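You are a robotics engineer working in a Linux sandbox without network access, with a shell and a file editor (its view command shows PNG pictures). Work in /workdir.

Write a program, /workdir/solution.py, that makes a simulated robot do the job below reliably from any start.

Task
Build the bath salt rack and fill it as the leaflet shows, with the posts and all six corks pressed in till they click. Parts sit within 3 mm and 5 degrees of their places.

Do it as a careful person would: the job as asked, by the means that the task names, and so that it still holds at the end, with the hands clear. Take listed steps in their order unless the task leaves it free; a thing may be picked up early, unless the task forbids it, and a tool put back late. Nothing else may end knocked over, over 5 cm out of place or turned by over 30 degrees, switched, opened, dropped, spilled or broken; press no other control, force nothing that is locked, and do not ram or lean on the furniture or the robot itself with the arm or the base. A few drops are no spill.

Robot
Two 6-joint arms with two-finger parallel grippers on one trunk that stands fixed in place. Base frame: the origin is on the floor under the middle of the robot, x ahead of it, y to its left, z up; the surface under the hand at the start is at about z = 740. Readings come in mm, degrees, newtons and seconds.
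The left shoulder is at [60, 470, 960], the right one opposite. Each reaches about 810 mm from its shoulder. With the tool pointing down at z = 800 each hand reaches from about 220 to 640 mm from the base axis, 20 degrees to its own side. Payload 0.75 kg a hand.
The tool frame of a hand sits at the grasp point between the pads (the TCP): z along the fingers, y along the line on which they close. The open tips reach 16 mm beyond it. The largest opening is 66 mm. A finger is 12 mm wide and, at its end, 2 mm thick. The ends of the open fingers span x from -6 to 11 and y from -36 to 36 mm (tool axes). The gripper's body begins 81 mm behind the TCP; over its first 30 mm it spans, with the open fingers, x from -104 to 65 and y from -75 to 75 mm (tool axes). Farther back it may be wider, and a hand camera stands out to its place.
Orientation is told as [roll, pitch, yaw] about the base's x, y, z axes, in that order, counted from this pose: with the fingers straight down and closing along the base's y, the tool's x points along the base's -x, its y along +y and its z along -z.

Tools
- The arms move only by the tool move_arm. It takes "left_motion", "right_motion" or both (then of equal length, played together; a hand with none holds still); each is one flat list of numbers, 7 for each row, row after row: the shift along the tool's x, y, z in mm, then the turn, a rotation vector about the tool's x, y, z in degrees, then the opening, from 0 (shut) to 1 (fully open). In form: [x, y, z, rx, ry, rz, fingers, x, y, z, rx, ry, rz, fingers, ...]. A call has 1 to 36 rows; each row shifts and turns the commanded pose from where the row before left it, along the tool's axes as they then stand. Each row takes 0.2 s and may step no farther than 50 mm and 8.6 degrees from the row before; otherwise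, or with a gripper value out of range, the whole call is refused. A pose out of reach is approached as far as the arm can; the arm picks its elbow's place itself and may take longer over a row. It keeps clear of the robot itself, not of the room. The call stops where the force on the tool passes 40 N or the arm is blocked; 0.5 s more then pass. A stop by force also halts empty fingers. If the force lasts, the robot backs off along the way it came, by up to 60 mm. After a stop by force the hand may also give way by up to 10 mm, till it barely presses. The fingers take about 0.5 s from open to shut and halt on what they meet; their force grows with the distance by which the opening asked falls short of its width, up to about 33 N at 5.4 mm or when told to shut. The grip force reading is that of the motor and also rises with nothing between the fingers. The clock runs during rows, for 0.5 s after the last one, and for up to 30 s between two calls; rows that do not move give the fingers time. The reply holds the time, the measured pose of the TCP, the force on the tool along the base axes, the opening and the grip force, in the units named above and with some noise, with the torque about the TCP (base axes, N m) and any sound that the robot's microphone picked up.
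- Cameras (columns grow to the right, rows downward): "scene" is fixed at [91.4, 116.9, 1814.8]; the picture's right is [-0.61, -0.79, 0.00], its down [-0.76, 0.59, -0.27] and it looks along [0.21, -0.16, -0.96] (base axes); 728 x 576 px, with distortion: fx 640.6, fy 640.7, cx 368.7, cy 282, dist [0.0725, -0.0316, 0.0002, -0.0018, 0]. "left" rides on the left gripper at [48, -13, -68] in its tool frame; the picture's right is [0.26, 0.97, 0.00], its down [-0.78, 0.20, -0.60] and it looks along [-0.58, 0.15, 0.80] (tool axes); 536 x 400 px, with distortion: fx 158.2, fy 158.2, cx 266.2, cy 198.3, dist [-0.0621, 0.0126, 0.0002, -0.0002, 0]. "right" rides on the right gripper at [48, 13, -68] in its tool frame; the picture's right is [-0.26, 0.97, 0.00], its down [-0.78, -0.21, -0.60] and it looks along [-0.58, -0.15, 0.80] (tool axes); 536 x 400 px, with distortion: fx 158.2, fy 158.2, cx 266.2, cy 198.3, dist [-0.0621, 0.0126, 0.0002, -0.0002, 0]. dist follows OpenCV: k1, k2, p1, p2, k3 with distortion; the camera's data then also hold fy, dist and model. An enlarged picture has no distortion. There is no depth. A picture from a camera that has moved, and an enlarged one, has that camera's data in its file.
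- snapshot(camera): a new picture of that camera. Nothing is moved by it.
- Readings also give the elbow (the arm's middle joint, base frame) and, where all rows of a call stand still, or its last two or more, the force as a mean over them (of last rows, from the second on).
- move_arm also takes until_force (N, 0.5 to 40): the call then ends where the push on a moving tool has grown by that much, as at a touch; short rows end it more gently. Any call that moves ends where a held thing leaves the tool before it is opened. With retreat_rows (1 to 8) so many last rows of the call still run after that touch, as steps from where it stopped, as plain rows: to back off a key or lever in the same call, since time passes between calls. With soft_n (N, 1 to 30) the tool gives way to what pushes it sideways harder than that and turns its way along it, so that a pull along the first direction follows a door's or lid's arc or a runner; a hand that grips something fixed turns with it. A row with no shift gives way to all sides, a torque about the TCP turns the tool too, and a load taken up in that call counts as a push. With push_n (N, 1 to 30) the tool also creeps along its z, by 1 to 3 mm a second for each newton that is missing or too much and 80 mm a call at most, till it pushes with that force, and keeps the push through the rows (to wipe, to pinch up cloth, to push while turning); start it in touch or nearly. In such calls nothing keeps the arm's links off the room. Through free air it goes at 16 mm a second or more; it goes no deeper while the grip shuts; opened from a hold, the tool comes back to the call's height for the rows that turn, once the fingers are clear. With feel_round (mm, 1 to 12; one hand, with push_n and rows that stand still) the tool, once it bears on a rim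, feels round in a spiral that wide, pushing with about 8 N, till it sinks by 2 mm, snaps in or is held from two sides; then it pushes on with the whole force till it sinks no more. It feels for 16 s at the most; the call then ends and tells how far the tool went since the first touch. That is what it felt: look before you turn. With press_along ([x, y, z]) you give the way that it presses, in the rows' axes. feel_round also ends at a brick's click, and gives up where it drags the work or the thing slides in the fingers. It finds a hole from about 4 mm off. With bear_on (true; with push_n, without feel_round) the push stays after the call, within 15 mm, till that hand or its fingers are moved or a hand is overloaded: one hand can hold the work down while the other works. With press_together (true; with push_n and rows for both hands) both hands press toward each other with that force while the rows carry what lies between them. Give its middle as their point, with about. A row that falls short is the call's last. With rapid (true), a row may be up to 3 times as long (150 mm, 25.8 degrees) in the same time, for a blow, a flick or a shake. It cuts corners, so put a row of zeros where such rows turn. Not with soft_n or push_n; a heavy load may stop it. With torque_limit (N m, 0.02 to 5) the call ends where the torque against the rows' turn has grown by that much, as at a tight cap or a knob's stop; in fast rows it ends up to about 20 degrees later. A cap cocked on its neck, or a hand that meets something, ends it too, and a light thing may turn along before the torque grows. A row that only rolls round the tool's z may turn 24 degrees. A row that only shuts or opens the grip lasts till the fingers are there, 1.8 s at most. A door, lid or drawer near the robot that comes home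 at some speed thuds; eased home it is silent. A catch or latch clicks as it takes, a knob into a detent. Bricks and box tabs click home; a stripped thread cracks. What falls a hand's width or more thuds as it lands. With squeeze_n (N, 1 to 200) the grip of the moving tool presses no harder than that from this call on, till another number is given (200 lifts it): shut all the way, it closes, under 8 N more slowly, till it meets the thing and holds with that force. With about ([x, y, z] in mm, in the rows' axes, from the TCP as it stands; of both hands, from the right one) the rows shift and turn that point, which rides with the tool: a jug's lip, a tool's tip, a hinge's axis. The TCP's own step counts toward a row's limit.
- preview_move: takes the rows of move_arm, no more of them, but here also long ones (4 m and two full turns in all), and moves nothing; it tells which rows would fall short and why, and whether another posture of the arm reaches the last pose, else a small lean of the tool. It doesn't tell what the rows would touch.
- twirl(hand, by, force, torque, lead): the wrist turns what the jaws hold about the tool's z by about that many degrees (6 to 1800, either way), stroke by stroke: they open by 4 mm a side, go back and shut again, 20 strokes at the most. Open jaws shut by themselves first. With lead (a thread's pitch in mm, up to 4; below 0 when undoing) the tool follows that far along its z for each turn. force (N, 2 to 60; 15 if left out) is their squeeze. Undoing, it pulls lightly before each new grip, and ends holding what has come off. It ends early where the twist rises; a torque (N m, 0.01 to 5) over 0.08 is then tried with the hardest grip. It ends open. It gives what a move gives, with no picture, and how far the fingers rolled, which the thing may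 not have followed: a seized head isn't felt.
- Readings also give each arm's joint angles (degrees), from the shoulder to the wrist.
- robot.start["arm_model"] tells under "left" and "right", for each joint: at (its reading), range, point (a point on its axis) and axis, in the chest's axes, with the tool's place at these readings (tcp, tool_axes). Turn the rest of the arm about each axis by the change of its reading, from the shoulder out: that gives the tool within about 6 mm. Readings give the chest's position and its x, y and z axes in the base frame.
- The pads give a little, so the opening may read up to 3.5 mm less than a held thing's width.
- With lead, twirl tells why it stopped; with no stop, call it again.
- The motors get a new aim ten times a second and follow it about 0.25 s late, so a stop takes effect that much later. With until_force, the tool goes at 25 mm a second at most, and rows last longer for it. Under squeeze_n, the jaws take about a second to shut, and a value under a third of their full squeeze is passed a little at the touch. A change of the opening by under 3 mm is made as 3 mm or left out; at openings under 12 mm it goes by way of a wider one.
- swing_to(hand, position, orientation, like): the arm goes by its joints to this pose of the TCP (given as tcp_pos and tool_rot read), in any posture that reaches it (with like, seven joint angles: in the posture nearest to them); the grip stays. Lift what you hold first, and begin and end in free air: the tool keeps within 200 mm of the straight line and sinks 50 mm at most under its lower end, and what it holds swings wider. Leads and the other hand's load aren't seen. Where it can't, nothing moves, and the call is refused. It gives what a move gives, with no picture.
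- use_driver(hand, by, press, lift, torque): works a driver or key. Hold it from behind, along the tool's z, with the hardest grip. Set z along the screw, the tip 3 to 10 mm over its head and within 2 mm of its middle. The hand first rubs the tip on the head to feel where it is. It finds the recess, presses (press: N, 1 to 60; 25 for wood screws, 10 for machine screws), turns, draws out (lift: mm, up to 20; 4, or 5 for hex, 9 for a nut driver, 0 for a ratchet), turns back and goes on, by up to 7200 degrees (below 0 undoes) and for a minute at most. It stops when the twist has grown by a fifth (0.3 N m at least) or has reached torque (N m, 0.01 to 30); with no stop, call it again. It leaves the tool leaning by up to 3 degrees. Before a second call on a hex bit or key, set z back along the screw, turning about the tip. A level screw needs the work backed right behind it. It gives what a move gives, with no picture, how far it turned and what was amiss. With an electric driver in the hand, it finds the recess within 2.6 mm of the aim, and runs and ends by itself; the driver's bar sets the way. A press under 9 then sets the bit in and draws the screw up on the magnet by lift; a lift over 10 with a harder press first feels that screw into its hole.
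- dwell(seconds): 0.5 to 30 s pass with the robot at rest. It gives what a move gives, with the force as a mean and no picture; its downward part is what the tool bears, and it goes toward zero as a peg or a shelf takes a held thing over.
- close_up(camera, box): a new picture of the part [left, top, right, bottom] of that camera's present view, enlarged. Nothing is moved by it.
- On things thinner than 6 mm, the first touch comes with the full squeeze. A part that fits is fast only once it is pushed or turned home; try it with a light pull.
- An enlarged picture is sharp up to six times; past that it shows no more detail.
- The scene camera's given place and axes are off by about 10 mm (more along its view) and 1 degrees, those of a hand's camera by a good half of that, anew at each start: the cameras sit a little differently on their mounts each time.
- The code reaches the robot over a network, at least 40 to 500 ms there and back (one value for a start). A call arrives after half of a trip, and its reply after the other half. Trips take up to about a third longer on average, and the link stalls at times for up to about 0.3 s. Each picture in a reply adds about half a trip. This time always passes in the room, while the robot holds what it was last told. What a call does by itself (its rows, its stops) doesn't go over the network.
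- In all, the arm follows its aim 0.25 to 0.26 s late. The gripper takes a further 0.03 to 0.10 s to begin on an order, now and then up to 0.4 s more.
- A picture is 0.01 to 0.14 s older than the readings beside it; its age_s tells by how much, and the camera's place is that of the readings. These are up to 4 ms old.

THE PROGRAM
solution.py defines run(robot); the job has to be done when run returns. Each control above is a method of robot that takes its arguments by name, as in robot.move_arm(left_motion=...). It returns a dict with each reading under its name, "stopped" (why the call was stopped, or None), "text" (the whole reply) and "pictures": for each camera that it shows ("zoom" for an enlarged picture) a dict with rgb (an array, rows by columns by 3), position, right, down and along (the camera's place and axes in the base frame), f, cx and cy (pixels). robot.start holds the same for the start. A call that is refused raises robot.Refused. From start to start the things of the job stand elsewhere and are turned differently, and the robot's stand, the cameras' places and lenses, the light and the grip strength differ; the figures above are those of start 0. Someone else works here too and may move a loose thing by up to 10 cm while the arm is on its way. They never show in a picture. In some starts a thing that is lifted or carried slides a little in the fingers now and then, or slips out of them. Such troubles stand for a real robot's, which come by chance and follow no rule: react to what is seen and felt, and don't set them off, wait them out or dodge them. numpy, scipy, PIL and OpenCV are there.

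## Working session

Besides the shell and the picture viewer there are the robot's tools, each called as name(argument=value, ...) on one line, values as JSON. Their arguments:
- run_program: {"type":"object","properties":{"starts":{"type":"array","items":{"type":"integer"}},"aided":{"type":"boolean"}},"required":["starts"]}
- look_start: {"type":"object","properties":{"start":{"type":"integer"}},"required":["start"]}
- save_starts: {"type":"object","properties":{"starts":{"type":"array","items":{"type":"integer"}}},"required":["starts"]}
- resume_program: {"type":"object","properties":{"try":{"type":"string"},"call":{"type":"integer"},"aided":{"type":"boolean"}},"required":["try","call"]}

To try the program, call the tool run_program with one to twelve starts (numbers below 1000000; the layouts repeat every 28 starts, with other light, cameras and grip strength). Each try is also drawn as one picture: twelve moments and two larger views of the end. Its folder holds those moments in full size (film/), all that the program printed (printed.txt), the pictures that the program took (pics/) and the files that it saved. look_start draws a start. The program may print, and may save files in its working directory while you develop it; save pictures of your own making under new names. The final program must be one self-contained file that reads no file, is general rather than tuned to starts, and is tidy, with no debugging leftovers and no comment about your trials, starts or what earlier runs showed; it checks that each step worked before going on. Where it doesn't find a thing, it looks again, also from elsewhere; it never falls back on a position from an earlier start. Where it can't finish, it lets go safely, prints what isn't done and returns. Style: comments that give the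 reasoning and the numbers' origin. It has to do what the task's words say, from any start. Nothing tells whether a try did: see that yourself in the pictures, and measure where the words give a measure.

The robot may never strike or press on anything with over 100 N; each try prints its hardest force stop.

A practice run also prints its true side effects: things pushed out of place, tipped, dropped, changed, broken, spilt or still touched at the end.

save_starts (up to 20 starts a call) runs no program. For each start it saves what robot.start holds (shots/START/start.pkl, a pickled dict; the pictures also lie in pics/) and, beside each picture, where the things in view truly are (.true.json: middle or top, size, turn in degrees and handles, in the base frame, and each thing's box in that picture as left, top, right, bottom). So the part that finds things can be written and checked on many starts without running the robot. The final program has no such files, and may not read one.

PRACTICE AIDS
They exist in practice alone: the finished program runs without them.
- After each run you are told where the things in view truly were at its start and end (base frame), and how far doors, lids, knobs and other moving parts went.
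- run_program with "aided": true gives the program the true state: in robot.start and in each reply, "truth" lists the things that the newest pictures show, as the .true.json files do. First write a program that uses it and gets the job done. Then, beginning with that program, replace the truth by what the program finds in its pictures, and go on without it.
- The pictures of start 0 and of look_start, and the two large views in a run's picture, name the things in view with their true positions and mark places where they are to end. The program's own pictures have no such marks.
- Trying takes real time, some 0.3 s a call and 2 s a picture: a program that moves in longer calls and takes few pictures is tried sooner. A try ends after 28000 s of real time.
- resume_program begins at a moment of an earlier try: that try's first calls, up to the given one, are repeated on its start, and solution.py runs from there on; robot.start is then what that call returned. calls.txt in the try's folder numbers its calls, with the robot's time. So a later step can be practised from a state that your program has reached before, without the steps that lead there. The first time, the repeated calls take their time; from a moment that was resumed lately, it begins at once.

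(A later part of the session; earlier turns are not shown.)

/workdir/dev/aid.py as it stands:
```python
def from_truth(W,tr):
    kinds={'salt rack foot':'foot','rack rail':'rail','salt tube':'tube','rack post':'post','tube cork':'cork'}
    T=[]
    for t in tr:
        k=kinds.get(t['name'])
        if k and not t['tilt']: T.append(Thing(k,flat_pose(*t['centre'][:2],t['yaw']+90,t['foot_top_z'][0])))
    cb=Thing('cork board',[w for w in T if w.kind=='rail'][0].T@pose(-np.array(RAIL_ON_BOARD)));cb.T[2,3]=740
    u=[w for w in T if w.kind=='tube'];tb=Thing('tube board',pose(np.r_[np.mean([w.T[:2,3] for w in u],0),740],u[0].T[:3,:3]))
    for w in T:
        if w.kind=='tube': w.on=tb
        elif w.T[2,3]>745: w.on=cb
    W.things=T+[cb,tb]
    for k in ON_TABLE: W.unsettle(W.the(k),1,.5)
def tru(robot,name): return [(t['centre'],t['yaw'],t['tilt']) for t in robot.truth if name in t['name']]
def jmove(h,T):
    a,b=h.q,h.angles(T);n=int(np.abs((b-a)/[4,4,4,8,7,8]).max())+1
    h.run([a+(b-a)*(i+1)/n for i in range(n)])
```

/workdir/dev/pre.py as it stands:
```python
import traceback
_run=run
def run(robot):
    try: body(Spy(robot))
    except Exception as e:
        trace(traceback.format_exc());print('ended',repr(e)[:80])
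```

```bash
cd /workdir && ls && wc -l src/* && cat mk.sh
```

```text
L
__pycache__
dev
ed.py
exp
log.txt
mk.sh
pics
runs
shots
solution.py
src
start0
   111 src/10_geom.py
   201 src/20_shapes.py
   209 src/30_vision.py
   241 src/35_search.py
    55 src/40_kin.py
    73 src/45_gripper.py
   283 src/50_hand.py
   252 src/60_world.py
   250 src/65_survey.py
   452 src/70_handling.py
   314 src/80_job.py
  2441 total
#!/bin/bash
# mk.sh EXPERIMENT : library + debugging + experiment -> solution.py
cat src/[1-8]*.py dev/debug.py dev/aid.py dev/pre.py exp/$1.py > solution.py; python3 -m py_compile solution.py
```

```bash
cd /workdir && cat src/80_job.py
```

```text
# ----------------------------------------------------------------------------------------------
# The job, step by step as on the leaflet.
# ----------------------------------------------------------------------------------------------
# Heights above the foot's underside at which the parts' lower ends rest.
POST_SEAT, RAIL_SEAT, TUBE_SEAT = 8.8, 75.0, 12.3
FOOT_OUTLINE = lattice([(-FOOT_SIZE[0] / 2, FOOT_SIZE[0] / 2), (-FOOT_SIZE[1] / 2, FOOT_SIZE[1] / 2), (5, 5)], 8)


class Job:
    def __init__(self, robot):
        self.world = World(robot)
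        self.scout, self.worker = Scout(self.world), Worker(self.world)
        self.seats = {}                         # by the name of what belongs there
        self.foot_is_set = False

    # ---- when something goes wrong

    def persist(self, step, *arguments):
        """Runs a step until it works, eight times at the most, sorting out what went wrong in between."""
        trouble = None
        for _ in range(8):
            try:
                if trouble:
                    self.recover(trouble)
                return step(*arguments)
            except MISHAPS as error:
                trouble = error
                self.worker.note_failure()
                trace('TROUBLE', error)
                checkpoint(self, 'trouble')
        raise trouble

    def recover(self, trouble):
        world, lost = self.world, [trouble.thing] if isinstance(trouble, Lost) else []
        for hand in world.hands:
            if hand.held:
                hand.open_to(0)
                if abs(hand.width - hand.span) > 6:
                    lost += self.note_drop(hand)
            if world.clearance(hand, hand.T, hand.width) < 15 and not hand.held:
                hand.open_to(min(hand.width + 6, FULL_OPENING))
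                hand.rise(50)
            if hand.held and isinstance(trouble, Stuck):
                self.put_away(hand)
        for thing in lost:
            self.find_again(thing)

    def note_drop(self, hand):
        """What slips out right over its seat is looked for there first, else where it came from.  Returns it if so."""
        thing, seat, hand.held = hand.held, hand.target, None
        trace('DROPPED', thing.name)
        if seat in self.seats.values() and norm((thing.T - seat.T)[:2, 3]) < 8:
            thing.T, thing.on, seat.part = seat.T, seat.base, thing
            return []
        thing.T, thing.on = hand.origin.T, hand.origin.base
        return [thing]

    def find_again(self, thing):
        if thing.kind in ON_TABLE:
            self.foot_is_set &= thing.kind != 'foot'
            self.scout.find_big(thing.kind)
            return
        for seat in self.seats.values():
            if seat.part is thing:
                seat.part, seat.clicked = None, False
        if thing.kind == 'cork':
            thing.on = self.world.the('cork board')
            self.scout.find_corks()
        else:
            self.scout.find_big(thing.on.kind)

    def put_away(self, hand):
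        """Puts a load back where it came from."""
        thing = hand.held
        self.worker.put(hand, hand.origin)
        thing.sure = thing.kind != 'cork'

    # ---- corks that lie badly

    def make_sure_of(self, cork):
        if not cork.sure and not self.scout.examine(cork):
            raise Lost(cork)

    def lay_aside(self, cork):
        """Moves a cork to a free spot: upright if one grip can do that, else lying so that the next one can."""
        hand, board = self.world.right, self.world.the('cork board')
        spot = self.scout.free_spot()
        out = heading(apply(board.T, spot) - hand.link.shoulder) - heading(board.T[:, 0])
        seats = [Seat(board, pose(spot))]
        for swing in (0, 45, -45, 90, -90):     # of the plug's way from straight out
            R = turn((out + swing) * Z) @ turn(-90 * Y)
            seats.append(Seat(board, pose(spot + CORK_R * Z - 17.5 * R[:, 2], R), cost=3 + abs(swing) / 90))
        if cork.axis[2] < 0.95 and norm((cork.middle - apply(board.T, spot))[:2]) > 90:
            # Where there is no room to turn it, it is carried as it lies.
            R = board.T[:3, :3].T @ cork.T[:3, :3]
            lowest = np.min(cork.shape.fixed[:, 0] @ R[2])
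            seats.append(Seat(board, pose(spot - 17.5 * R[:, 2] * (1, 1, 0) - lowest * Z, R), cost=6))
        _, width, T, seat = self.worker.plan(hand, cork, seats, any_way=True)
        if seat is None:
            return False
        self.worker.take(hand, cork, width, T, LIFT['cork'])
        hand.origin = seat
        self.put_away(hand)
        cork.sure = seat is seats[0]
        return True

    # ---- step 1: the foot

    def strain(self, T):
        """With the foot at T, the longest way that an arm has to reach: the right one to posts, the left to tubes.

        Posts are held lower, which costs 15 mm.  Past 700 mm the arm nears its end, and each mm counts thrice.
        """
        way = max(norm((apply(T, (0, y, 0)) - hand.link.shoulder)[:2]) + more
                  for hand, ys, more in ((self.world.right, POST_Y, 15), (self.world.left, TUBE_Y, 0)) for y in ys)
        return way + 2 * max(0, way - 700)

    def way_gaps(self, goal, things):
        """For each thing, its least gap to the foot at each of nine points on its straight way to the goal."""
        start = self.world.the('foot').T
        way = [apply(nudged(start, share * difference(goal, start)), FOOT_OUTLINE) for share in np.linspace(0, 1, 9)]
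        return np.array([[thing.shape.distance(apply(inverse(thing.T), points + up * Z)).min() for points in way]
                         for thing in things for up in [8 * (thing.kind == 'cork')]]).reshape(-1, 9)

    def place_for_foot(self):
        """Where both arms reach all of the rack best: square to the table's edge and a little way in from it.

        It stays where it is unless that saves 20 mm of reach, which is ample up to 650 mm.
        """
        world, foot = self.world, self.world.the('foot')
        boards = [world.the('cork board'), world.the('tube board')]
        edge = boards[0].T @ world.edge
        middle = np.mean(apply(inverse(edge), [board.middle for board in boards])[:, 1])
        yaw = heading(foot.T[:, 0]) - heading(edge[:, 0])

        def cost(goal):
            gaps = self.way_gaps(goal, boards)
            scrapes = np.maximum(0, np.minimum(gaps[:, 0] - 1, 6) - gaps.min(axis=1)).sum()
            skew = abs(wrap(heading(goal[:, 0]) - heading(edge[:, 0]), 180))
            gap, rim = gaps[:, -1].min(), world.on_table(apply(goal, FOOT_OUTLINE)).min()
            return (max(650, self.strain(goal)) + 0.6 * skew + 3 * max(0, 16 - gap) + 6 * max(0, 10 - gap)
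                    + max(0, 15 - rim) + 15 * scrapes)

        goals = [edge @ pose((FOOT_SIZE[0] / 2 + x, middle + y, 0), turn((yaw - wrap(yaw, 180)) * Z))
                 for x in (8, 15, 35, 55) for y in sorted(range(-40, 41, 4), key=abs)]
        goal = min(goals, key=cost)
        return goal if cost(goal) < cost(foot.T) - 20 else foot.T

    def set_foot(self):
        """Clears the corks out of the rack's way and draws the foot to where it is best built on."""
        world, foot, passed_over = self.world, self.world.the('foot'), []
        for _ in range(10):
            goal, corks = self.place_for_foot(), [cork for cork in self.scout.loose_corks() if cork not in passed_over]
            gaps = self.way_gaps(goal, corks)
            # Next to the finished rack there would be no room to lean the hand over a lying cork.
            crowding = [cork for cork, gap in zip(corks, gaps)
                        if gap.min() < 8 or gap[-1] < (18 if cork.axis[2] > 0.95 else 90)]
            trace('FOOT', foot.T[:2, 3], heading(foot.T[:, 0]), goal[:2, 3], self.strain(foot.T), self.strain(goal), gaps.min(axis=1), gaps[:, -1], len(crowding))
            if not crowding and goal is foot.T:
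                break
            if world.right.held:
                self.put_away(world.right)
            elif not crowding:
                self.worker.slide(goal, self.scout.make_way)
                if passed_over:
                    passed_over = []
                    self.scout.find_corks()
            elif not crowding[0].sure:
                self.make_sure_of(crowding[0])
            elif not self.lay_aside(crowding[0]):
                passed_over.append(crowding[0])
        self.foot_is_set = True

    # ---- steps 2 to 6

    def plan_rack(self):
        foot = self.world.the('foot')
        for y, name in zip(POST_Y, ('left post', 'right post')):
            self.seats[name] = Seat(foot, pose((0, y, POST_SEAT)), [POST_LOW])
        self.seats['rail'] = Seat(foot, pose((0, 0, RAIL_SEAT)), [POST_LENGTH - POST_HIGH])
        for y, colour in zip(TUBE_Y, HUES):
            tube = next(thing for thing in self.world.things if thing.name == colour + ' tube')
            mouths = [RAIL_SEAT + RAIL_SIZE[2] - TUBE_SEAT, FOOT_SIZE[2] - TUBE_SEAT]
            self.seats[tube.name] = Seat(foot, pose((0, y, TUBE_SEAT)), mouths)
            self.seats['cork of the ' + tube.name] = Seat(foot, None, [PLUG_LENGTH], tube)

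    def fetch(self, hand, name):
        """Takes the part for a seat; of several alike, the easiest."""
        world, seat = self.world, self.seats[name]
        if seat.tube:
            return self.fetch_cork(hand, seat)
        parts = [thing for thing in world.things
                 if thing.name in (name, name.split()[-1]) and thing.on is not seat.base]
        for part in sorted(parts, key=lambda thing: thing.T[0, 3]):
            _, width, T, found = self.worker.plan(hand, part, [seat])
            if found:
                self.scout.make_way(hand)
                return self.worker.take(hand, part, width, T, LIFT[part.kind])
        raise Trouble(f'there is no way to take the {name}')

    def fetch_cork(self, hand, seat):
        """Lying corks go first, since the far tubes need the hand to lean as much as they do."""
        if not self.scout.loose_corks():
            self.scout.find_corks()
        for turned in range(3):
            corks = sorted(self.scout.loose_corks(), key=lambda cork: (cork.axis[2] > 0.9, -cork.T[1, 3]))
            for cork in corks:
                self.make_sure_of(cork)
                cost, width, T, _ = self.worker.plan(hand, cork, [seat])
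                if cost < 7 + 2 * turned:
                    self.scout.make_way(hand)
                    return self.worker.take(hand, cork, width, T, LIFT['cork'])
            if not any(self.lay_aside(cork) for cork in corks):
                break
        raise Trouble('there is no cork to be had')

    def install(self, hand, name):
        """Brings one part into its seat from whatever state it is in, and sees that it is home."""
        seat = self.seats[name]
        clicks = bool(seat.tube) or name.endswith('post')
        if not self.foot_is_set and self.seats['rail'].part is None:
            self.set_foot()
        if seat.part is None:
            if not hand.held:
                self.fetch(hand, name)
            self.scout.make_way(hand)
            self.worker.put(hand, seat, clicks)
        else:
            self.scout.face(hand, seat.part.middle, 200, -30 * hand.sign, 35)
        for presses in range(4):
            proud = 0 if seat.clicked else self.worker.stands_proud(hand, seat)
            # A cork may be just 1 mm short of its click, which a picture can't tell.  So without a click
            # a part counts as home only after it has twice borne the hardest push.
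            if seat.clicked or (proud < 0.8 and presses > 1 if clicks else proud < 2.5):
                seat.part.T, seat.done = seat.T, True
                return
            if seat.part.kind == 'tube' or proud > seat.mouths[0] - 2:
                self.take_back(hand, seat)
                break
            if presses < 3:
                self.worker.press_top(hand, seat)
        raise Trouble(f'the {name} is not home')

    def take_back(self, hand, seat):
        """Takes a part up again that stands beside or on its hole, where pressing would be of no use."""
        _, width, T, found = self.worker.plan(hand, seat.part, [seat])
        if found:
            self.worker.take(hand, seat.part, width, T, seat.hover - (seat.part.T - seat.T)[2, 3])
            seat.part = None

    def survey(self):
        """Measures the cameras' places and finds everything."""
        scout = self.scout
        self.persist(scout.prepare)
        self.persist(lambda: scout.name_tubes(scout.find_big('tube board')))
        self.persist(scout.find_big, 'cork board')
        self.persist(scout.find_big, 'foot')
        self.persist(scout.compare_arms)
        self.persist(scout.find_edge)
        self.persist(scout.find_corks)
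        self.plan_rack()
        checkpoint(self, 'surveyed')

    def install_all(self, names, hand):
        """One step of the leaflet.  The far end comes first, so that the hand never works across what is in."""
        for name in sorted(names, key=lambda name: hand.sign * self.seats[name].T[1, 3]):
            checkpoint(self, name)
            self.persist(self.install, hand, name)
            trace('DONE', name)

    def assemble(self):
        world, tubes = self.world, [colour + ' tube' for colour in HUES]
        self.persist(self.set_foot)
        self.install_all(['left post', 'right post'], world.right)
        self.install_all(['rail'], world.right)
        self.install_all(tubes[:3], world.left)
        self.install_all(tubes[3:], world.left)
        self.persist(self.scout.find_corks)     # taking the rail may have set one rolling
        self.install_all(['cork of the ' + tube for tube in tubes], world.right)

    def let_go(self, hand):
        """Frees a hand of its load, which goes back where it came from or else onto that board's bare plate."""
        for _ in range(2):
            try:
                return self.put_away(hand) if hand.held else None
            except MISHAPS as trouble:
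                print(f'While putting a part back: {trouble}.')
        if hand.held:
            board = self.world.the('tube board' if hand.held.kind == 'tube' else 'cork board')
            spot = {'tube': (0, 40, PLATE), 'rail': RAIL_ON_BOARD}.get(hand.held.kind, (27, -110, PLATE))
            self.worker.set_down(hand, Seat(board, pose(spot)))

    def finish(self):
        for hand in self.world.hands:
            try:
                self.let_go(hand)
                self.scout.park(hand)
            except MISHAPS as trouble:
                print(f'While clearing the hands: {trouble}.')
        missing = [name for name, seat in self.seats.items() if not seat.done]
        if self.seats and not missing:
            print('The rack is built and filled.')
        else:
            print(f"Not done: {', '.join(missing) or 'the whole rack'}.")


def run(robot):
    job = Job(robot)
    try:
        job.survey()
        job.assemble()
    except MISHAPS as trouble:
        print(f'Stopped: {trouble}.')
    job.finish()
```

```bash
cd /workdir && cat src/70_handling.py
```

```text
# ----------------------------------------------------------------------------------------------
# Taking things and putting them in.
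# ----------------------------------------------------------------------------------------------
PAD = np.array([PAD_X, 0, 8.0])                 # the point between the pads that a thing's axis goes through
ROOM = {'post': 10, 'tube': 10, 'cork': 6, 'rail': 6}           # beside each open finger; the arm strays by 5 mm
LIFT = {'post': 35, 'tube': 50, 'cork': 35, 'rail': 35}         # takes it well clear of its holder
# Where to try for a hole, round by round, in mm away from the shoulder and to the left of that.
PECKS = [[(0, 0), (0, 1.5), (0, -1.5)], [(0, 0), (1.5, 0), (-1.5, 0)], [(0.5, 2.5), (0.5, -2.5), (-2.8, 0), (2.8, 0)]]
# For a flat end: how far beyond the hole's middle it is aimed, and the force (N) that it is rocked with.
FLAT_ENDS = {'post': (1.5, 1.5), 'cork': (2.8, 2.2)}
ROCKING = (0.5, 1, 1, 0, -1, -1, 0, 1, 1, 0, -1, -1, 0, 0)
# Pushes (N): enough to click a post, yet too little to slide it up between the pads; and the hardest one,
# which is over the 30 N that the task names for push fits and under the arm's own stop at 40 N.
POST_PUSH, HARDEST_PUSH = 13, 34


def spun(kind, step=15):
    """The turns about its own axis that leave a thing as it is."""
    return [pose(R=turn(angle * Z)) for angle in range(0, 360, 180 if kind == 'rail' else step)]


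def grips_for(kind, any_way=False):
    """Ways to hold a thing, the best first: cost, width, and the tool's pose in the thing's frame.

    A lean of 20 degrees from its axis shows the thing best.  More is needed to reach far or to take
    what lies on its side, and a negative lean has the camera on top.
    """
    grips = []
    for lean in range(-170, 181, 10) if any_way else range(-75, 80, 5):
        cost = 0 if any_way else abs(lean - 20) / 20 if lean >= 0 else 1.5 - lean / 25
        if kind == 'cork':
            # The pads cover the head; drawn back by 3.5 mm they still hold, and keep off what it lies on.
            T = tool_pose((17.5 + 4.5 * np.cos(np.radians(lean))) * Z, 0, lean) @ pose(-PAD)
            grips += [(cost + back / 7, 2 * CORK_R, T @ pose(-back * Z)) for back in (0, 3.5)[:1 + (abs(lean) > 35)]]
        else:
            # Where there is room a tube is held low, so that it may slide a good way without falling.
            width, heights, spin = {'post': (2 * POST_R, [46, 57], 0), 'tube': (2 * TUBE_R, [90, 96, 101], 0),
                                    'rail': (RAIL_SIZE[0], [9], 90)}[kind]
            grips += [(cost + 0.7 * i, width, tool_pose(height * Z, spin, lean) @ pose(-PAD))
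                      for i, height in enumerate(heights)]
    if any_way and kind == 'cork':              # end to end, for one that lies along a wall
        grips += [(1.5, CORK_LENGTH, tool_pose(12 * Z, 0, 90) @ pose(R=turn(roll * Z)) @ pose(-PAD - 2 * Z))
                  for roll in (90, -90)]
    return sorted(grips, key=lambda grip: grip[0])


class Worker:
    def __init__(self, world):
        self.world = world
        self.attempt, self.failures = None, []      # tool poses: the one being tried, and those that went wrong

    # ---- choosing a grip

    def note_failure(self):
        """Makes the next try at the same spot come from another side, if there is one."""
        if self.attempt is not None:
            self.failures.append(self.attempt)
        self.attempt = None

    def easiest(self, hand, poses, width, rise, thing):
        """Of some tool poses, the one that is easiest to come straight down to, and its cost."""
        poses = [T for T in poses if T[2, 2] < -0.2]
        costs = [hand.awkwardness(T) + max(0, angle_between(T[:3, 2], -Z) - 35) / 40
                 + sum(1.5 for old in self.failures if norm(difference(T, old)) < 22) for T in poses]
        best = np.inf, None
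        for i in np.argsort(costs):
            if costs[i] >= best[0]:
                break
            cost, gap = max(costs[i], hand.awkwardness(shifted(poses[i], rise * Z))), 40.0
            # Brushing what lies right under the tips does no harm, so the lowest test is 3 mm up.
            for up in np.r_[3, 10, np.arange(20, rise + 1, 15)]:
                if gap >= 1.5 and cost < best[0]:
                    room = self.world.clearance(hand, shifted(poses[i], up * Z), width, [thing])
                    gap = min(gap, room - 0.1 * min(up - 3, 40))
            cost += max(0, 8 - gap) ** 2 / 7
            if gap >= 1.5 and cost < best[0]:
                best = cost, poses[i]
        return best

    def plan(self, hand, thing, seats, any_way=False):
        """The easiest way to move a thing to one of the seats: cost, width, the tool's pose to take it, seat."""
        best, turns = (np.inf, None, None, None), spun(thing.kind)
        for cost, width, grip in grips_for(thing.kind, any_way):
            if cost >= best[0]:
                break
            more, start = self.easiest(hand, [thing.T @ R @ grip for R in turns],
                                       width + 2 * ROOM[thing.kind], LIFT[thing.kind] + 15, thing)
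            for seat in seats:
                if cost + more + seat.cost < best[0]:
                    last, _ = self.easiest(hand, [seat.T @ R @ grip for R in turns], width + 8, seat.hover, thing)
                    best = min(best, (cost + more + seat.cost + last, width, start, seat), key=lambda way: way[0])
        trace('plan', thing.name, hand.side, float(best[0]), *([angle_between(-best[2][:3, 2], thing.axis), angle_between(-best[2][:3, 2], Z), heading(best[2][:3, 2]), hand.angles(best[2])] if best[2] is not None else []))
        return best

    # ---- taking

    def check_place(self, hand, thing):
        """Looks whether a thing is where it is thought to be, and measures it there."""
        pictures = self.world.look(hand, thing.on, around(thing, 40))
        tipped = thing.kind == 'cork' and thing.axis[2] < 0.998
        spreads = [[1.5, 1.5, 0.7, 3, 3, 4] if tipped else [1.5, 1.5, 0.3, 0.5, 0.5, 1.0]]
        if thing.kind == 'rail':                # one that has slipped out of the fingers lies askew
            spreads.append([6, 6, 2, 1.5, 4, 4])
        # A brown cork in a shadow shows no more than a third of its edges; where there is none, nothing fits.
        least = 0.3 if thing.kind == 'cork' else 0.45
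        if not any(self.world.refine(pictures, thing, spread, axes=np.eye(3), least=least) for spread in spreads):
            raise Lost(thing)

    def take(self, hand, thing, width, T, lift):
        """Grips a thing with the tool at T, or where the thing turns out to need it, and lifts it."""
        grip = inverse(T) @ thing.T
        pad = apply(inverse(grip), PAD)

        def aim():
            if thing.kind == 'rail':
                R = thing.T[:3, :3] @ grip[:3, :3].T
            else:                               # a round thing's fit may spin it, which the hand must not follow
                R = turn_between(T[:3, :3] @ grip[:3, 2], thing.axis) @ T[:3, :3]
            return pose(thing.T[:3, 3] - R @ grip[:3, 3], R)

        opening = width + 2 * ROOM[thing.kind]
        hand.opening, self.attempt = opening, T
        self.world.travel(hand, shifted(T, (lift + 10) * Z))
        self.check_place(hand, thing)
        hand.settle(shifted(aim(), 18 * Z), PAD, 2.5)
        # The pads give by 1 to 2 mm.  A cork that shows its full width was tipped and is wedged aslant.
        for most in (width - 0.9 if thing.kind == 'cork' else width + 1.5, width + 1.5):
            hand.settle(aim(), PAD)
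            self.check_place(hand, thing)
            trace('  off by', apply(inverse(hand.T) @ aim(), PAD) - PAD)
            if norm(apply(aim(), PAD) - apply(hand.T, PAD)) > 2.5:
                hand.settle(aim(), PAD)
            hand.open_to(0)
            trace('  width', hand.width)
            if width - 4 < hand.width < most:
                break
            hand.open_to(opening)
        else:
            raise Lost(thing)
        hand.held, hand.grip, hand.span, hand.target = thing, inverse(hand.T) @ thing.T, width, None
        if thing.on.kind != 'foot':
            mouths = {'post': [POST_LOW], 'tube': [TUBE_STRIP_TOP - PLATE]}.get(thing.kind, [])
            hand.origin = Seat(thing.on, inverse(thing.on.T) @ thing.T, mouths)
        # The pads square the thing up and draw it into their middle.
        axis = hand.grip[:3, 2]
        square = Y * np.sign(axis[1]) if abs(grip[1, 2]) > 0.7 else axis * (1, 0, 1)
        hand.grip = turned_about(turn_between(axis, square), PAD) @ hand.grip
        hand.grip[1, 3] -= apply(hand.grip, pad)[1]
        self.world.unsettle(thing.on, 0.5, 0.2)
        thing.on = None
        hand.update()
        hand.rise(lift, 30)

    # ---- putting in

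    def watch(self, hand, seat, wide=False, touched=False):
        """Measures the seat, and the load in the fingers, which may have slid there, or swung if it was touched."""
        world, thing = self.world, hand.held
        frame = np.r_[around(thing, 12), apply(seat.T, lattice([(-20, 20)] * 3, 40))]
        pictures = world.look(hand, seat.base, frame, wide)
        record('watch', self, pictures, hand, seat, wide, touched)
        # It can slide along its axis, and swing about the line between the pads; a cork may also roll.
        along = thing.axis if abs(hand.grip[1, 2]) < 0.7 else hand.T[:3, 2]
        axes, pivot = np.c_[np.cross(hand.T[:3, 1], along), hand.T[:3, 1], along], apply(hand.T, PAD)
        spread = [1.0, 0.4, 1.5, 0.8, {'cork': 5.0, 'post': 2.0}.get(thing.kind, 1.0) * (1 + touched), 0.5]
        slides = (0, -3.5, 3.5, -7, 7) + ((10.5, 14, 17.5) if touched else (-10.5, -14, -17.5))
        turns = [(0, swing) for swing in (0, 6, -6, 12, -12, 20, -20)]
        turns += [(roll, 0) for roll in (6, -6, 12, -12) if thing.kind == 'cork']
        turns += [(0, way * swing) for swing in (27, 34, 41, 48) for way in (1, -1) if thing.kind == 'post']
        for some, least in ((turns[:1], 0.62), (turns, 0.4)):
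            starts = [np.array([0, 0, slide, roll, swing, 0]) for roll, swing in some for slide in slides][1:]
            if world.refine(pictures, thing, spread, pivot, axes, starts, least):
                break
        else:
            raise Trouble(f'the {thing.name} is not seen in the fingers')
        hand.grip = inverse(hand.T) @ thing.T
        if seat.tube:
            world.refine(pictures[-1:], seat.tube, [0.3, 0.3, 0.2, 0.7, 0.7, 0.01], seat.tube.at(0, 0, 20))
        trace('  at', self.offset(hand, seat), thing.axis * 57.3, 'grip', apply(inverse(hand.grip), PAD))

    @staticmethod
    def offset(hand, seat):
        return (hand.held.T - seat.T)[:3, 3]

    @staticmethod
    def over(hand, seat, like, up, aside=(0, 0, 0)):
        """The tool pose nearest to like that holds the load square, that far above its seat."""
        home = seat.T
        R = turn_between(like[:3, :3] @ hand.grip[:3, 2], home[:3, 2]) @ like[:3, :3]
        if hand.held.kind == 'rail':
            R = turn(wrap(heading(home[:, 0]) - heading(R @ hand.grip[:3, 0]), 180) * Z) @ R
        return pose(home[:3, 3] + up * Z + aside - R @ hand.grip[:3, 3], R)

    def approach(self, hand, seat):
        """Brings the load to just above its seat's first mouth.  Returns the tool's pose for the seat."""
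        thing, tip = hand.held, hand.grip[:3, 3]
        poses = [seat.T @ R @ inverse(hand.grip) for R in spun(thing.kind, 5)]
        like = self.easiest(hand, poses, hand.span + 6, seat.hover, thing)[1]
        if like is None:
            raise Stuck(f'the {thing.name} is held so that it does not reach its place')
        self.attempt = like
        if thing.kind == 'rail':
            # Right under the hand the rail would hide the foot.
            beside = [self.over(hand, seat, like, seat.hover + 5, x * seat.T[:3, 0]) for x in (-65, -45, 45, 65)]
            self.world.travel(hand, max(beside, key=lambda T: self.world.in_view(hand, T, seat.base) * (
                hand.awkwardness(T) < np.inf and self.world.clearance(hand, T, hand.span, load=True) > 10)))
            self.watch(hand, seat, wide=True)
            hand.glide(self.over(hand, seat, like, seat.hover - 5))
        else:
            self.world.travel(hand, self.over(hand, seat, like, seat.hover))
            self.watch(hand, seat, wide=True)
            hand.settle(self.over(hand, seat, like, seat.hover - 11), tip, 3.0)
            self.watch(hand, seat)
        return like

    def enter(self, hand, seat, like, mouth, pivot=None):
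        """Pecks with the load's end round the hole, whose mouth is that far above the seat, till it drops in.

        The arm can't be aimed better than to a millimetre or two, and the holes leave less than one.
        A flat end is leaned toward the arm, so that its low edge dips in and leads the rest.  Where it
        sticks on the rim it is rocked sideways by force: the waist is too soft to rub it over by position.
        A tube that is already through the rail swings about it, at the pivot's height.
        """
        kind, lean = hand.held.kind, 0
        out = unit((seat.T[:3, 3] - hand.link.shoulder) * (1, 1, 0))
        side, (beyond, sway) = np.cross(Z, out), FLAT_ENDS.get(kind, (0, 0))

        def at(up, aside, lean, twist=0.0):
            T = self.over(hand, seat, like, mouth + up, aside if pivot is None else 0 * X)
            if pivot is None:
                return turned_about(turn(twist * Z - lean * side), apply(T, hand.grip[:3, 3])) @ T
            return turned_about(turn_between(-Z, aside - (pivot - mouth) * Z), apply(seat.T, pivot * Z)) @ T

        def depth():
            return mouth - self.offset(hand, seat)[2]

        def note(tag):
            offset = self.offset(hand, seat)
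            trace('  enter', kind, lean, round_, i, tag, offset @ out, offset @ side, -depth())

        if sway:
            lean = next((angle for angle in (14, 11) for T in [at(-2, 0 * X, angle)]
                         if hand.awkwardness(T) < np.inf and self.world.clearance(hand, T, hand.span) > 2), 8)
        for round_, pecks in enumerate(PECKS):
            drift = np.zeros(3)
            for i, (a, b) in enumerate(pecks):
                # A post's long lever lets a single peck swing it in the fingers; the rest is checked once a round.
                if (round_ and not i) or (i and kind == 'post'):
                    self.back_off(hand, seat, like, mouth + max(0, -depth()) + 7)
                tip = hand.grip[:3, 3]
                aside, twist = (a + beyond) * out + b * side, (kind == 'rail') * 0.6 * (0, 1, -1, 0)[i]
                hand.settle(at(4 + lean / 10, aside + drift, lean, twist), tip)
                hand.stroke([at(up, aside + drift, lean, twist) for up in (2, 0, -1.5, -2, -2)], tip,
                            np.outer((0, 0, 2, 3, 3), -Z))
                note('peck')
                if depth() < -4:                # it is not held where it is thought to be
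                    break
                drift += 0.4 * np.clip(aside - self.offset(hand, seat), -3, 3) * (1, 1, 0)
                if lean and depth() < 3:
                    hand.stroke([at(-2, aside - 0.2 * k * out, lean) for k in range(len(ROCKING))], tip,
                                np.outer(ROCKING, sway * side) - 2 * Z)
                    note('rock')
                    if depth() < 1.8:           # drawn inward, the arm hangs on its friction and no longer bears down
                        hand.bear(at(-2, self.offset(hand, seat) * (1, 1, 0), lean), tip, 3)
                        note('bear')
                if lean and depth() > 1.8:      # its edge is in, so it is stood upright
                    here, down = self.offset(hand, seat) * (1, 1, 0), max(3.5, depth()) + 1.5
                    hand.stroke([at(-down, here * (1 - share / 2), lean * (1 - share)) for share in np.r_[1:7, 6] / 6],
                                tip, [-3 * Z] * 7)
                    note('right')
                # The arm gives by 1.5 mm more than it reads, and the load's length is known no better than that.
                if depth() > (4.8 if lean else 2.5) and norm(self.offset(hand, seat)[:2]) < 7:
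                    return True
        return False

    def back_off(self, hand, seat, like, to):
        """Lifts the load off a hole that it has missed, and measures both again, since either may have moved."""
        self.world.unsettle(seat.base, 1.0, 0.4)
        hand.glide(self.over(hand, seat, like, to), 25, free=False)
        self.watch(hand, seat, touched=True)
        if angle_between(hand.held.axis, Z) > 15:       # the hand would have to turn too far to go on from here
            raise Trouble(f'the {hand.held.name} has swung in the fingers')

    def sink(self, hand, seat, like, to):
        """Lets the load down till it is that far above its seat."""
        hand.glide(self.over(hand, seat, like, to), 20, free=False)
        trace('  sunk', self.offset(hand, seat))

    def press(self, hand, T, point, most, hardest=HARDEST_PUSH):
        """Bears down with a point of the tool, harder and harder, till a click or till it has sunk that far."""
        spot, lean = apply(T, point), np.zeros(3)
        for force in range(4, hardest + 1, 3):
            sunk = apply(hand.T, point) - spot
            if 'snap' in hand.heard or -sunk[2] > most:
                break
            lean -= 0.6 * sunk * (1, 1, 0) * (force > 4)
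            hand.bear(shifted(T, sunk[2] * Z + lean), point, force)
            trace('  press', force, apply(hand.T, point) - spot, hand.width)
        hand.relax()

    def send_home(self, hand, seat, like, push):
        """The last bit of the way.  If the arm stops here the load stays, since drawing it out could lift the rack."""
        try:
            self.sink(hand, seat, like, min(2, self.offset(hand, seat)[2]) if push else 0)
            if push:
                self.press(hand, self.over(hand, seat, like, 0), hand.grip[:3, 3], 3, push)
            elif self.offset(hand, seat)[2] > 0.5:
                hand.bear(self.over(hand, seat, like, 0), hand.grip[:3, 3], 2)
                hand.relax()
        except Trouble as trouble:
            print(f'While lowering the {hand.held.name}: {trouble}.')

    def put(self, hand, seat, press=False):
        """Puts the load in or on a seat, presses it till it clicks if asked, and lets go."""
        thing, hand.heard, hand.target = hand.held, '', seat
        like = self.approach(hand, seat)
        try:
            for i, mouth in enumerate(seat.mouths):
                if i:
                    self.sink(hand, seat, like, mouth + 5)
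                if not self.enter(hand, seat, like, mouth, seat.mouths[0] - 5 if i else None):
                    raise Trouble(f'the {thing.name} does not find its hole')
            self.send_home(hand, seat, like, press * (POST_PUSH if thing.kind == 'post' else HARDEST_PUSH))
            # A post that missed its hole would swing aside if it were pressed harder, and fall over if let go.
            if press and thing.kind == 'post' and 'snap' not in hand.heard:
                self.watch(hand, seat, touched=True)
                if self.offset(hand, seat)[2] > POST_LOW / 2:
                    raise Trouble('the post stands beside its hole')
                self.send_home(hand, seat, like, HARDEST_PUSH)
        except MISHAPS:
            self.world.unsettle(seat.base, 2.0, 1.0)
            hand.rise(seat.hover - self.offset(hand, seat)[2], 30)
            raise
        hand.held, thing.T, thing.on, seat.part = None, seat.T, seat.base, thing
        seat.clicked = 'snap' in hand.heard
        self.world.unsettle(seat.base, 1.5, 0.6)
        hand.open_to(hand.span + 8)
        hand.rise(45)

    def set_down(self, hand, seat):
        """Lowers the load onto a flat seat without looking, and lets go."""
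        poses = [seat.T @ R @ inverse(hand.grip) for R in spun(hand.held.kind, 5)]
        T = min(poses, key=lambda T: (hand.awkwardness(T), -hand.spare_reach(T)))
        self.world.travel(hand, shifted(T, 50 * Z))
        hand.glide(T, 25, free=False)
        hand.bear(T, hand.grip[:3, 3], 2)
        hand.held = None
        hand.open_to(hand.span + 8)
        hand.rise(60)

    # ---- making sure

    def stands_proud(self, hand, seat):
        """Measures a part in or on its seat from where the hand is, and returns by how much it is too high."""
        thing = seat.part
        thing.T, thing.on = seat.T, None
        try:
            pictures = self.world.look(hand, seat.base, around(thing, 30), wide=thing.kind == 'rail')
        finally:
            thing.T, thing.on = seat.T, seat.base
        # How it may be off: the doubt about its pose, and the heights and leans at which it could have stuck.
        spread, ups, leans = [0.6, 0.6, 2.5, 1.0, 1.0, 0.01], (4, 8, 11), [(0, 0)]
        if thing.kind == 'rail':
            spread, ups, leans = [0.4, 0.4, 2.5, 2.5, 1.0, 0.2], (4, 8, 11, 18), [(0, 0), (3, 0), (-3, 0)]
        elif thing.kind == 'cork':
            spread, leans = [0.8, 0.8, 2.5, 3.0, 3.0, 0.01], [(0, 0), (10, 0), (-10, 0), (0, 10), (0, -10)]
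        starts = [np.array([0, 0, up, *lean, 0]) for up in ups for lean in leans]
        if not self.world.refine(pictures, thing, spread, thing.at(0, 0, 0), starts=starts):
            if not seat.tube or mouth_is_open(pictures[-1], seat.tube):
                raise Lost(thing)
            thing.T = shifted(seat.T, PLUG_LENGTH / 2 * Z)
        ends = [(0, y * (thing.kind == 'rail'), 0) for y in POST_Y]
        proud = float(np.max(apply(thing.T, ends)[:, 2] - apply(seat.T, ends)[:, 2]))
        trace('PROUD', thing.name, proud, seat.clicked, thing.axis * 57.3)
        return proud

    def press_top(self, hand, seat):
        """Presses a part home with the fingertips: on a cork's top, a post's shoulder or the rail's high end."""
        thing, hand.heard = seat.part, ''
        spots = {'cork': [(0, 0, CORK_LENGTH)], 'post': [(0, 0, POST_HIGH)],
                 'rail': [(0, y, RAIL_SIZE[2]) for y in (108, -108)]}
        spot = max(apply(thing.T, spots[thing.kind]), key=lambda point: point[2])
        tip, width = np.array([TIP_X[1], 0, TIP_Z]), (2 * PEG_R + 12) * (thing.kind == 'post')
        poses = [tool_pose(spot, azimuth, tilt) @ pose(-tip)
                 for tilt in range(5, 65, 5) for azimuth in range(-90, 91, 15)]
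        T = self.easiest(hand, poses, width, 30, thing)[1]
        if T is None:
            raise Trouble(f'the {thing.name} is out of reach')
        hand.opening = width
        self.world.travel(hand, shifted(T, 30 * Z))
        hand.settle(shifted(T, 4 * Z), tip)
        hand.open_to(0)
        hand.glide(shifted(T, -Z), 15, free=False)
        self.press(hand, T, tip, 7 + (thing.T - seat.T)[2, 3] + 10 * (thing.kind == 'rail'))
        seat.clicked |= 'snap' in hand.heard
        self.world.unsettle(seat.base, 1.5, 0.6)
        if width:
            hand.open_to(width)
        hand.rise(45)
        hand.open_to(40)

    # ---- sliding the foot

    def slide(self, goal, make_way):
        """Pinches the wall between two recesses of the foot and draws it over the table to the goal."""
        world, foot, options = self.world, self.world.the('foot'), []
        for hand in world.hands:
            for y in np.convolve(TUBE_Y, (0.5, 0.5), 'valid'):
                for spin in (0, 180):
                    for lean in range(0, 45, 5):
                        # The tips' lower corners go 5.5 mm down into the recesses, which are 8 deep.
                        tips = (0, y, FOOT_SIZE[2] - 5.5 + 4.9 * np.sin(np.radians(lean)))
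                        grip = tool_pose(tips, spin, lean) @ pose((-PAD_X, 0, -TIP_Z))
                        cost = max(hand.awkwardness(shifted(T @ grip, up * Z))
                                   for T in (foot.T, goal) for up in (0, 40))
                        options.append((cost + abs(y) / 72 + abs(lean - 10) / 15, hand, grip))
        for cost, hand, grip in sorted(options, key=lambda option: option[0]):
            if cost == np.inf:
                raise Trouble('the foot is out of reach')
            if min(world.clearance(hand, foot.T @ grip, 28, [foot]),
                   world.clearance(hand, goal @ grip, 28, world.family(foot))) > 5:
                break
        make_way(hand)
        hand.opening, tips = 27, (PAD_X, 0, TIP_Z)
        world.travel(hand, shifted(foot.T @ grip, 45 * Z))
        for up in (12, 0):
            if not world.locate(hand, [hand.picture()], foot):
                raise Lost(foot)
            hand.settle(shifted(foot.T @ grip, up * Z), tips, 1.5)
        hand.open_to(0)
        trace('slide', hand.side, cost, hand.width)
        if 7 < hand.width < 14:
            grip, aim = inverse(foot.T) @ hand.T, goal
            hand.glide(aim @ grip, free=False)
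            # The soft arm lags behind its aim by the foot's drag, so the aim is moved on by what is missing.
            for _ in range(4):
                miss = difference(goal, hand.T @ inverse(grip)) * (1, 1, 0, 0, 0, 1)
                trace('  miss', miss)
                if norm(miss[:2]) < 3 and abs(miss[5]) < 1.5:
                    break
                aim = nudged(aim, 0.6 * miss)
                hand.tremble(hand.angles(aim @ grip))
            now = hand.T @ inverse(grip)
            world.put(foot, flat_pose(now[0, 3], now[1, 3], heading(now[:, 0])))
            hand.relax()
        hand.open_to(24)
        hand.rise(60)
        world.unsettle(foot, 3, 2)
        if not world.locate(hand, [hand.picture()], foot):
            raise Lost(foot)
```

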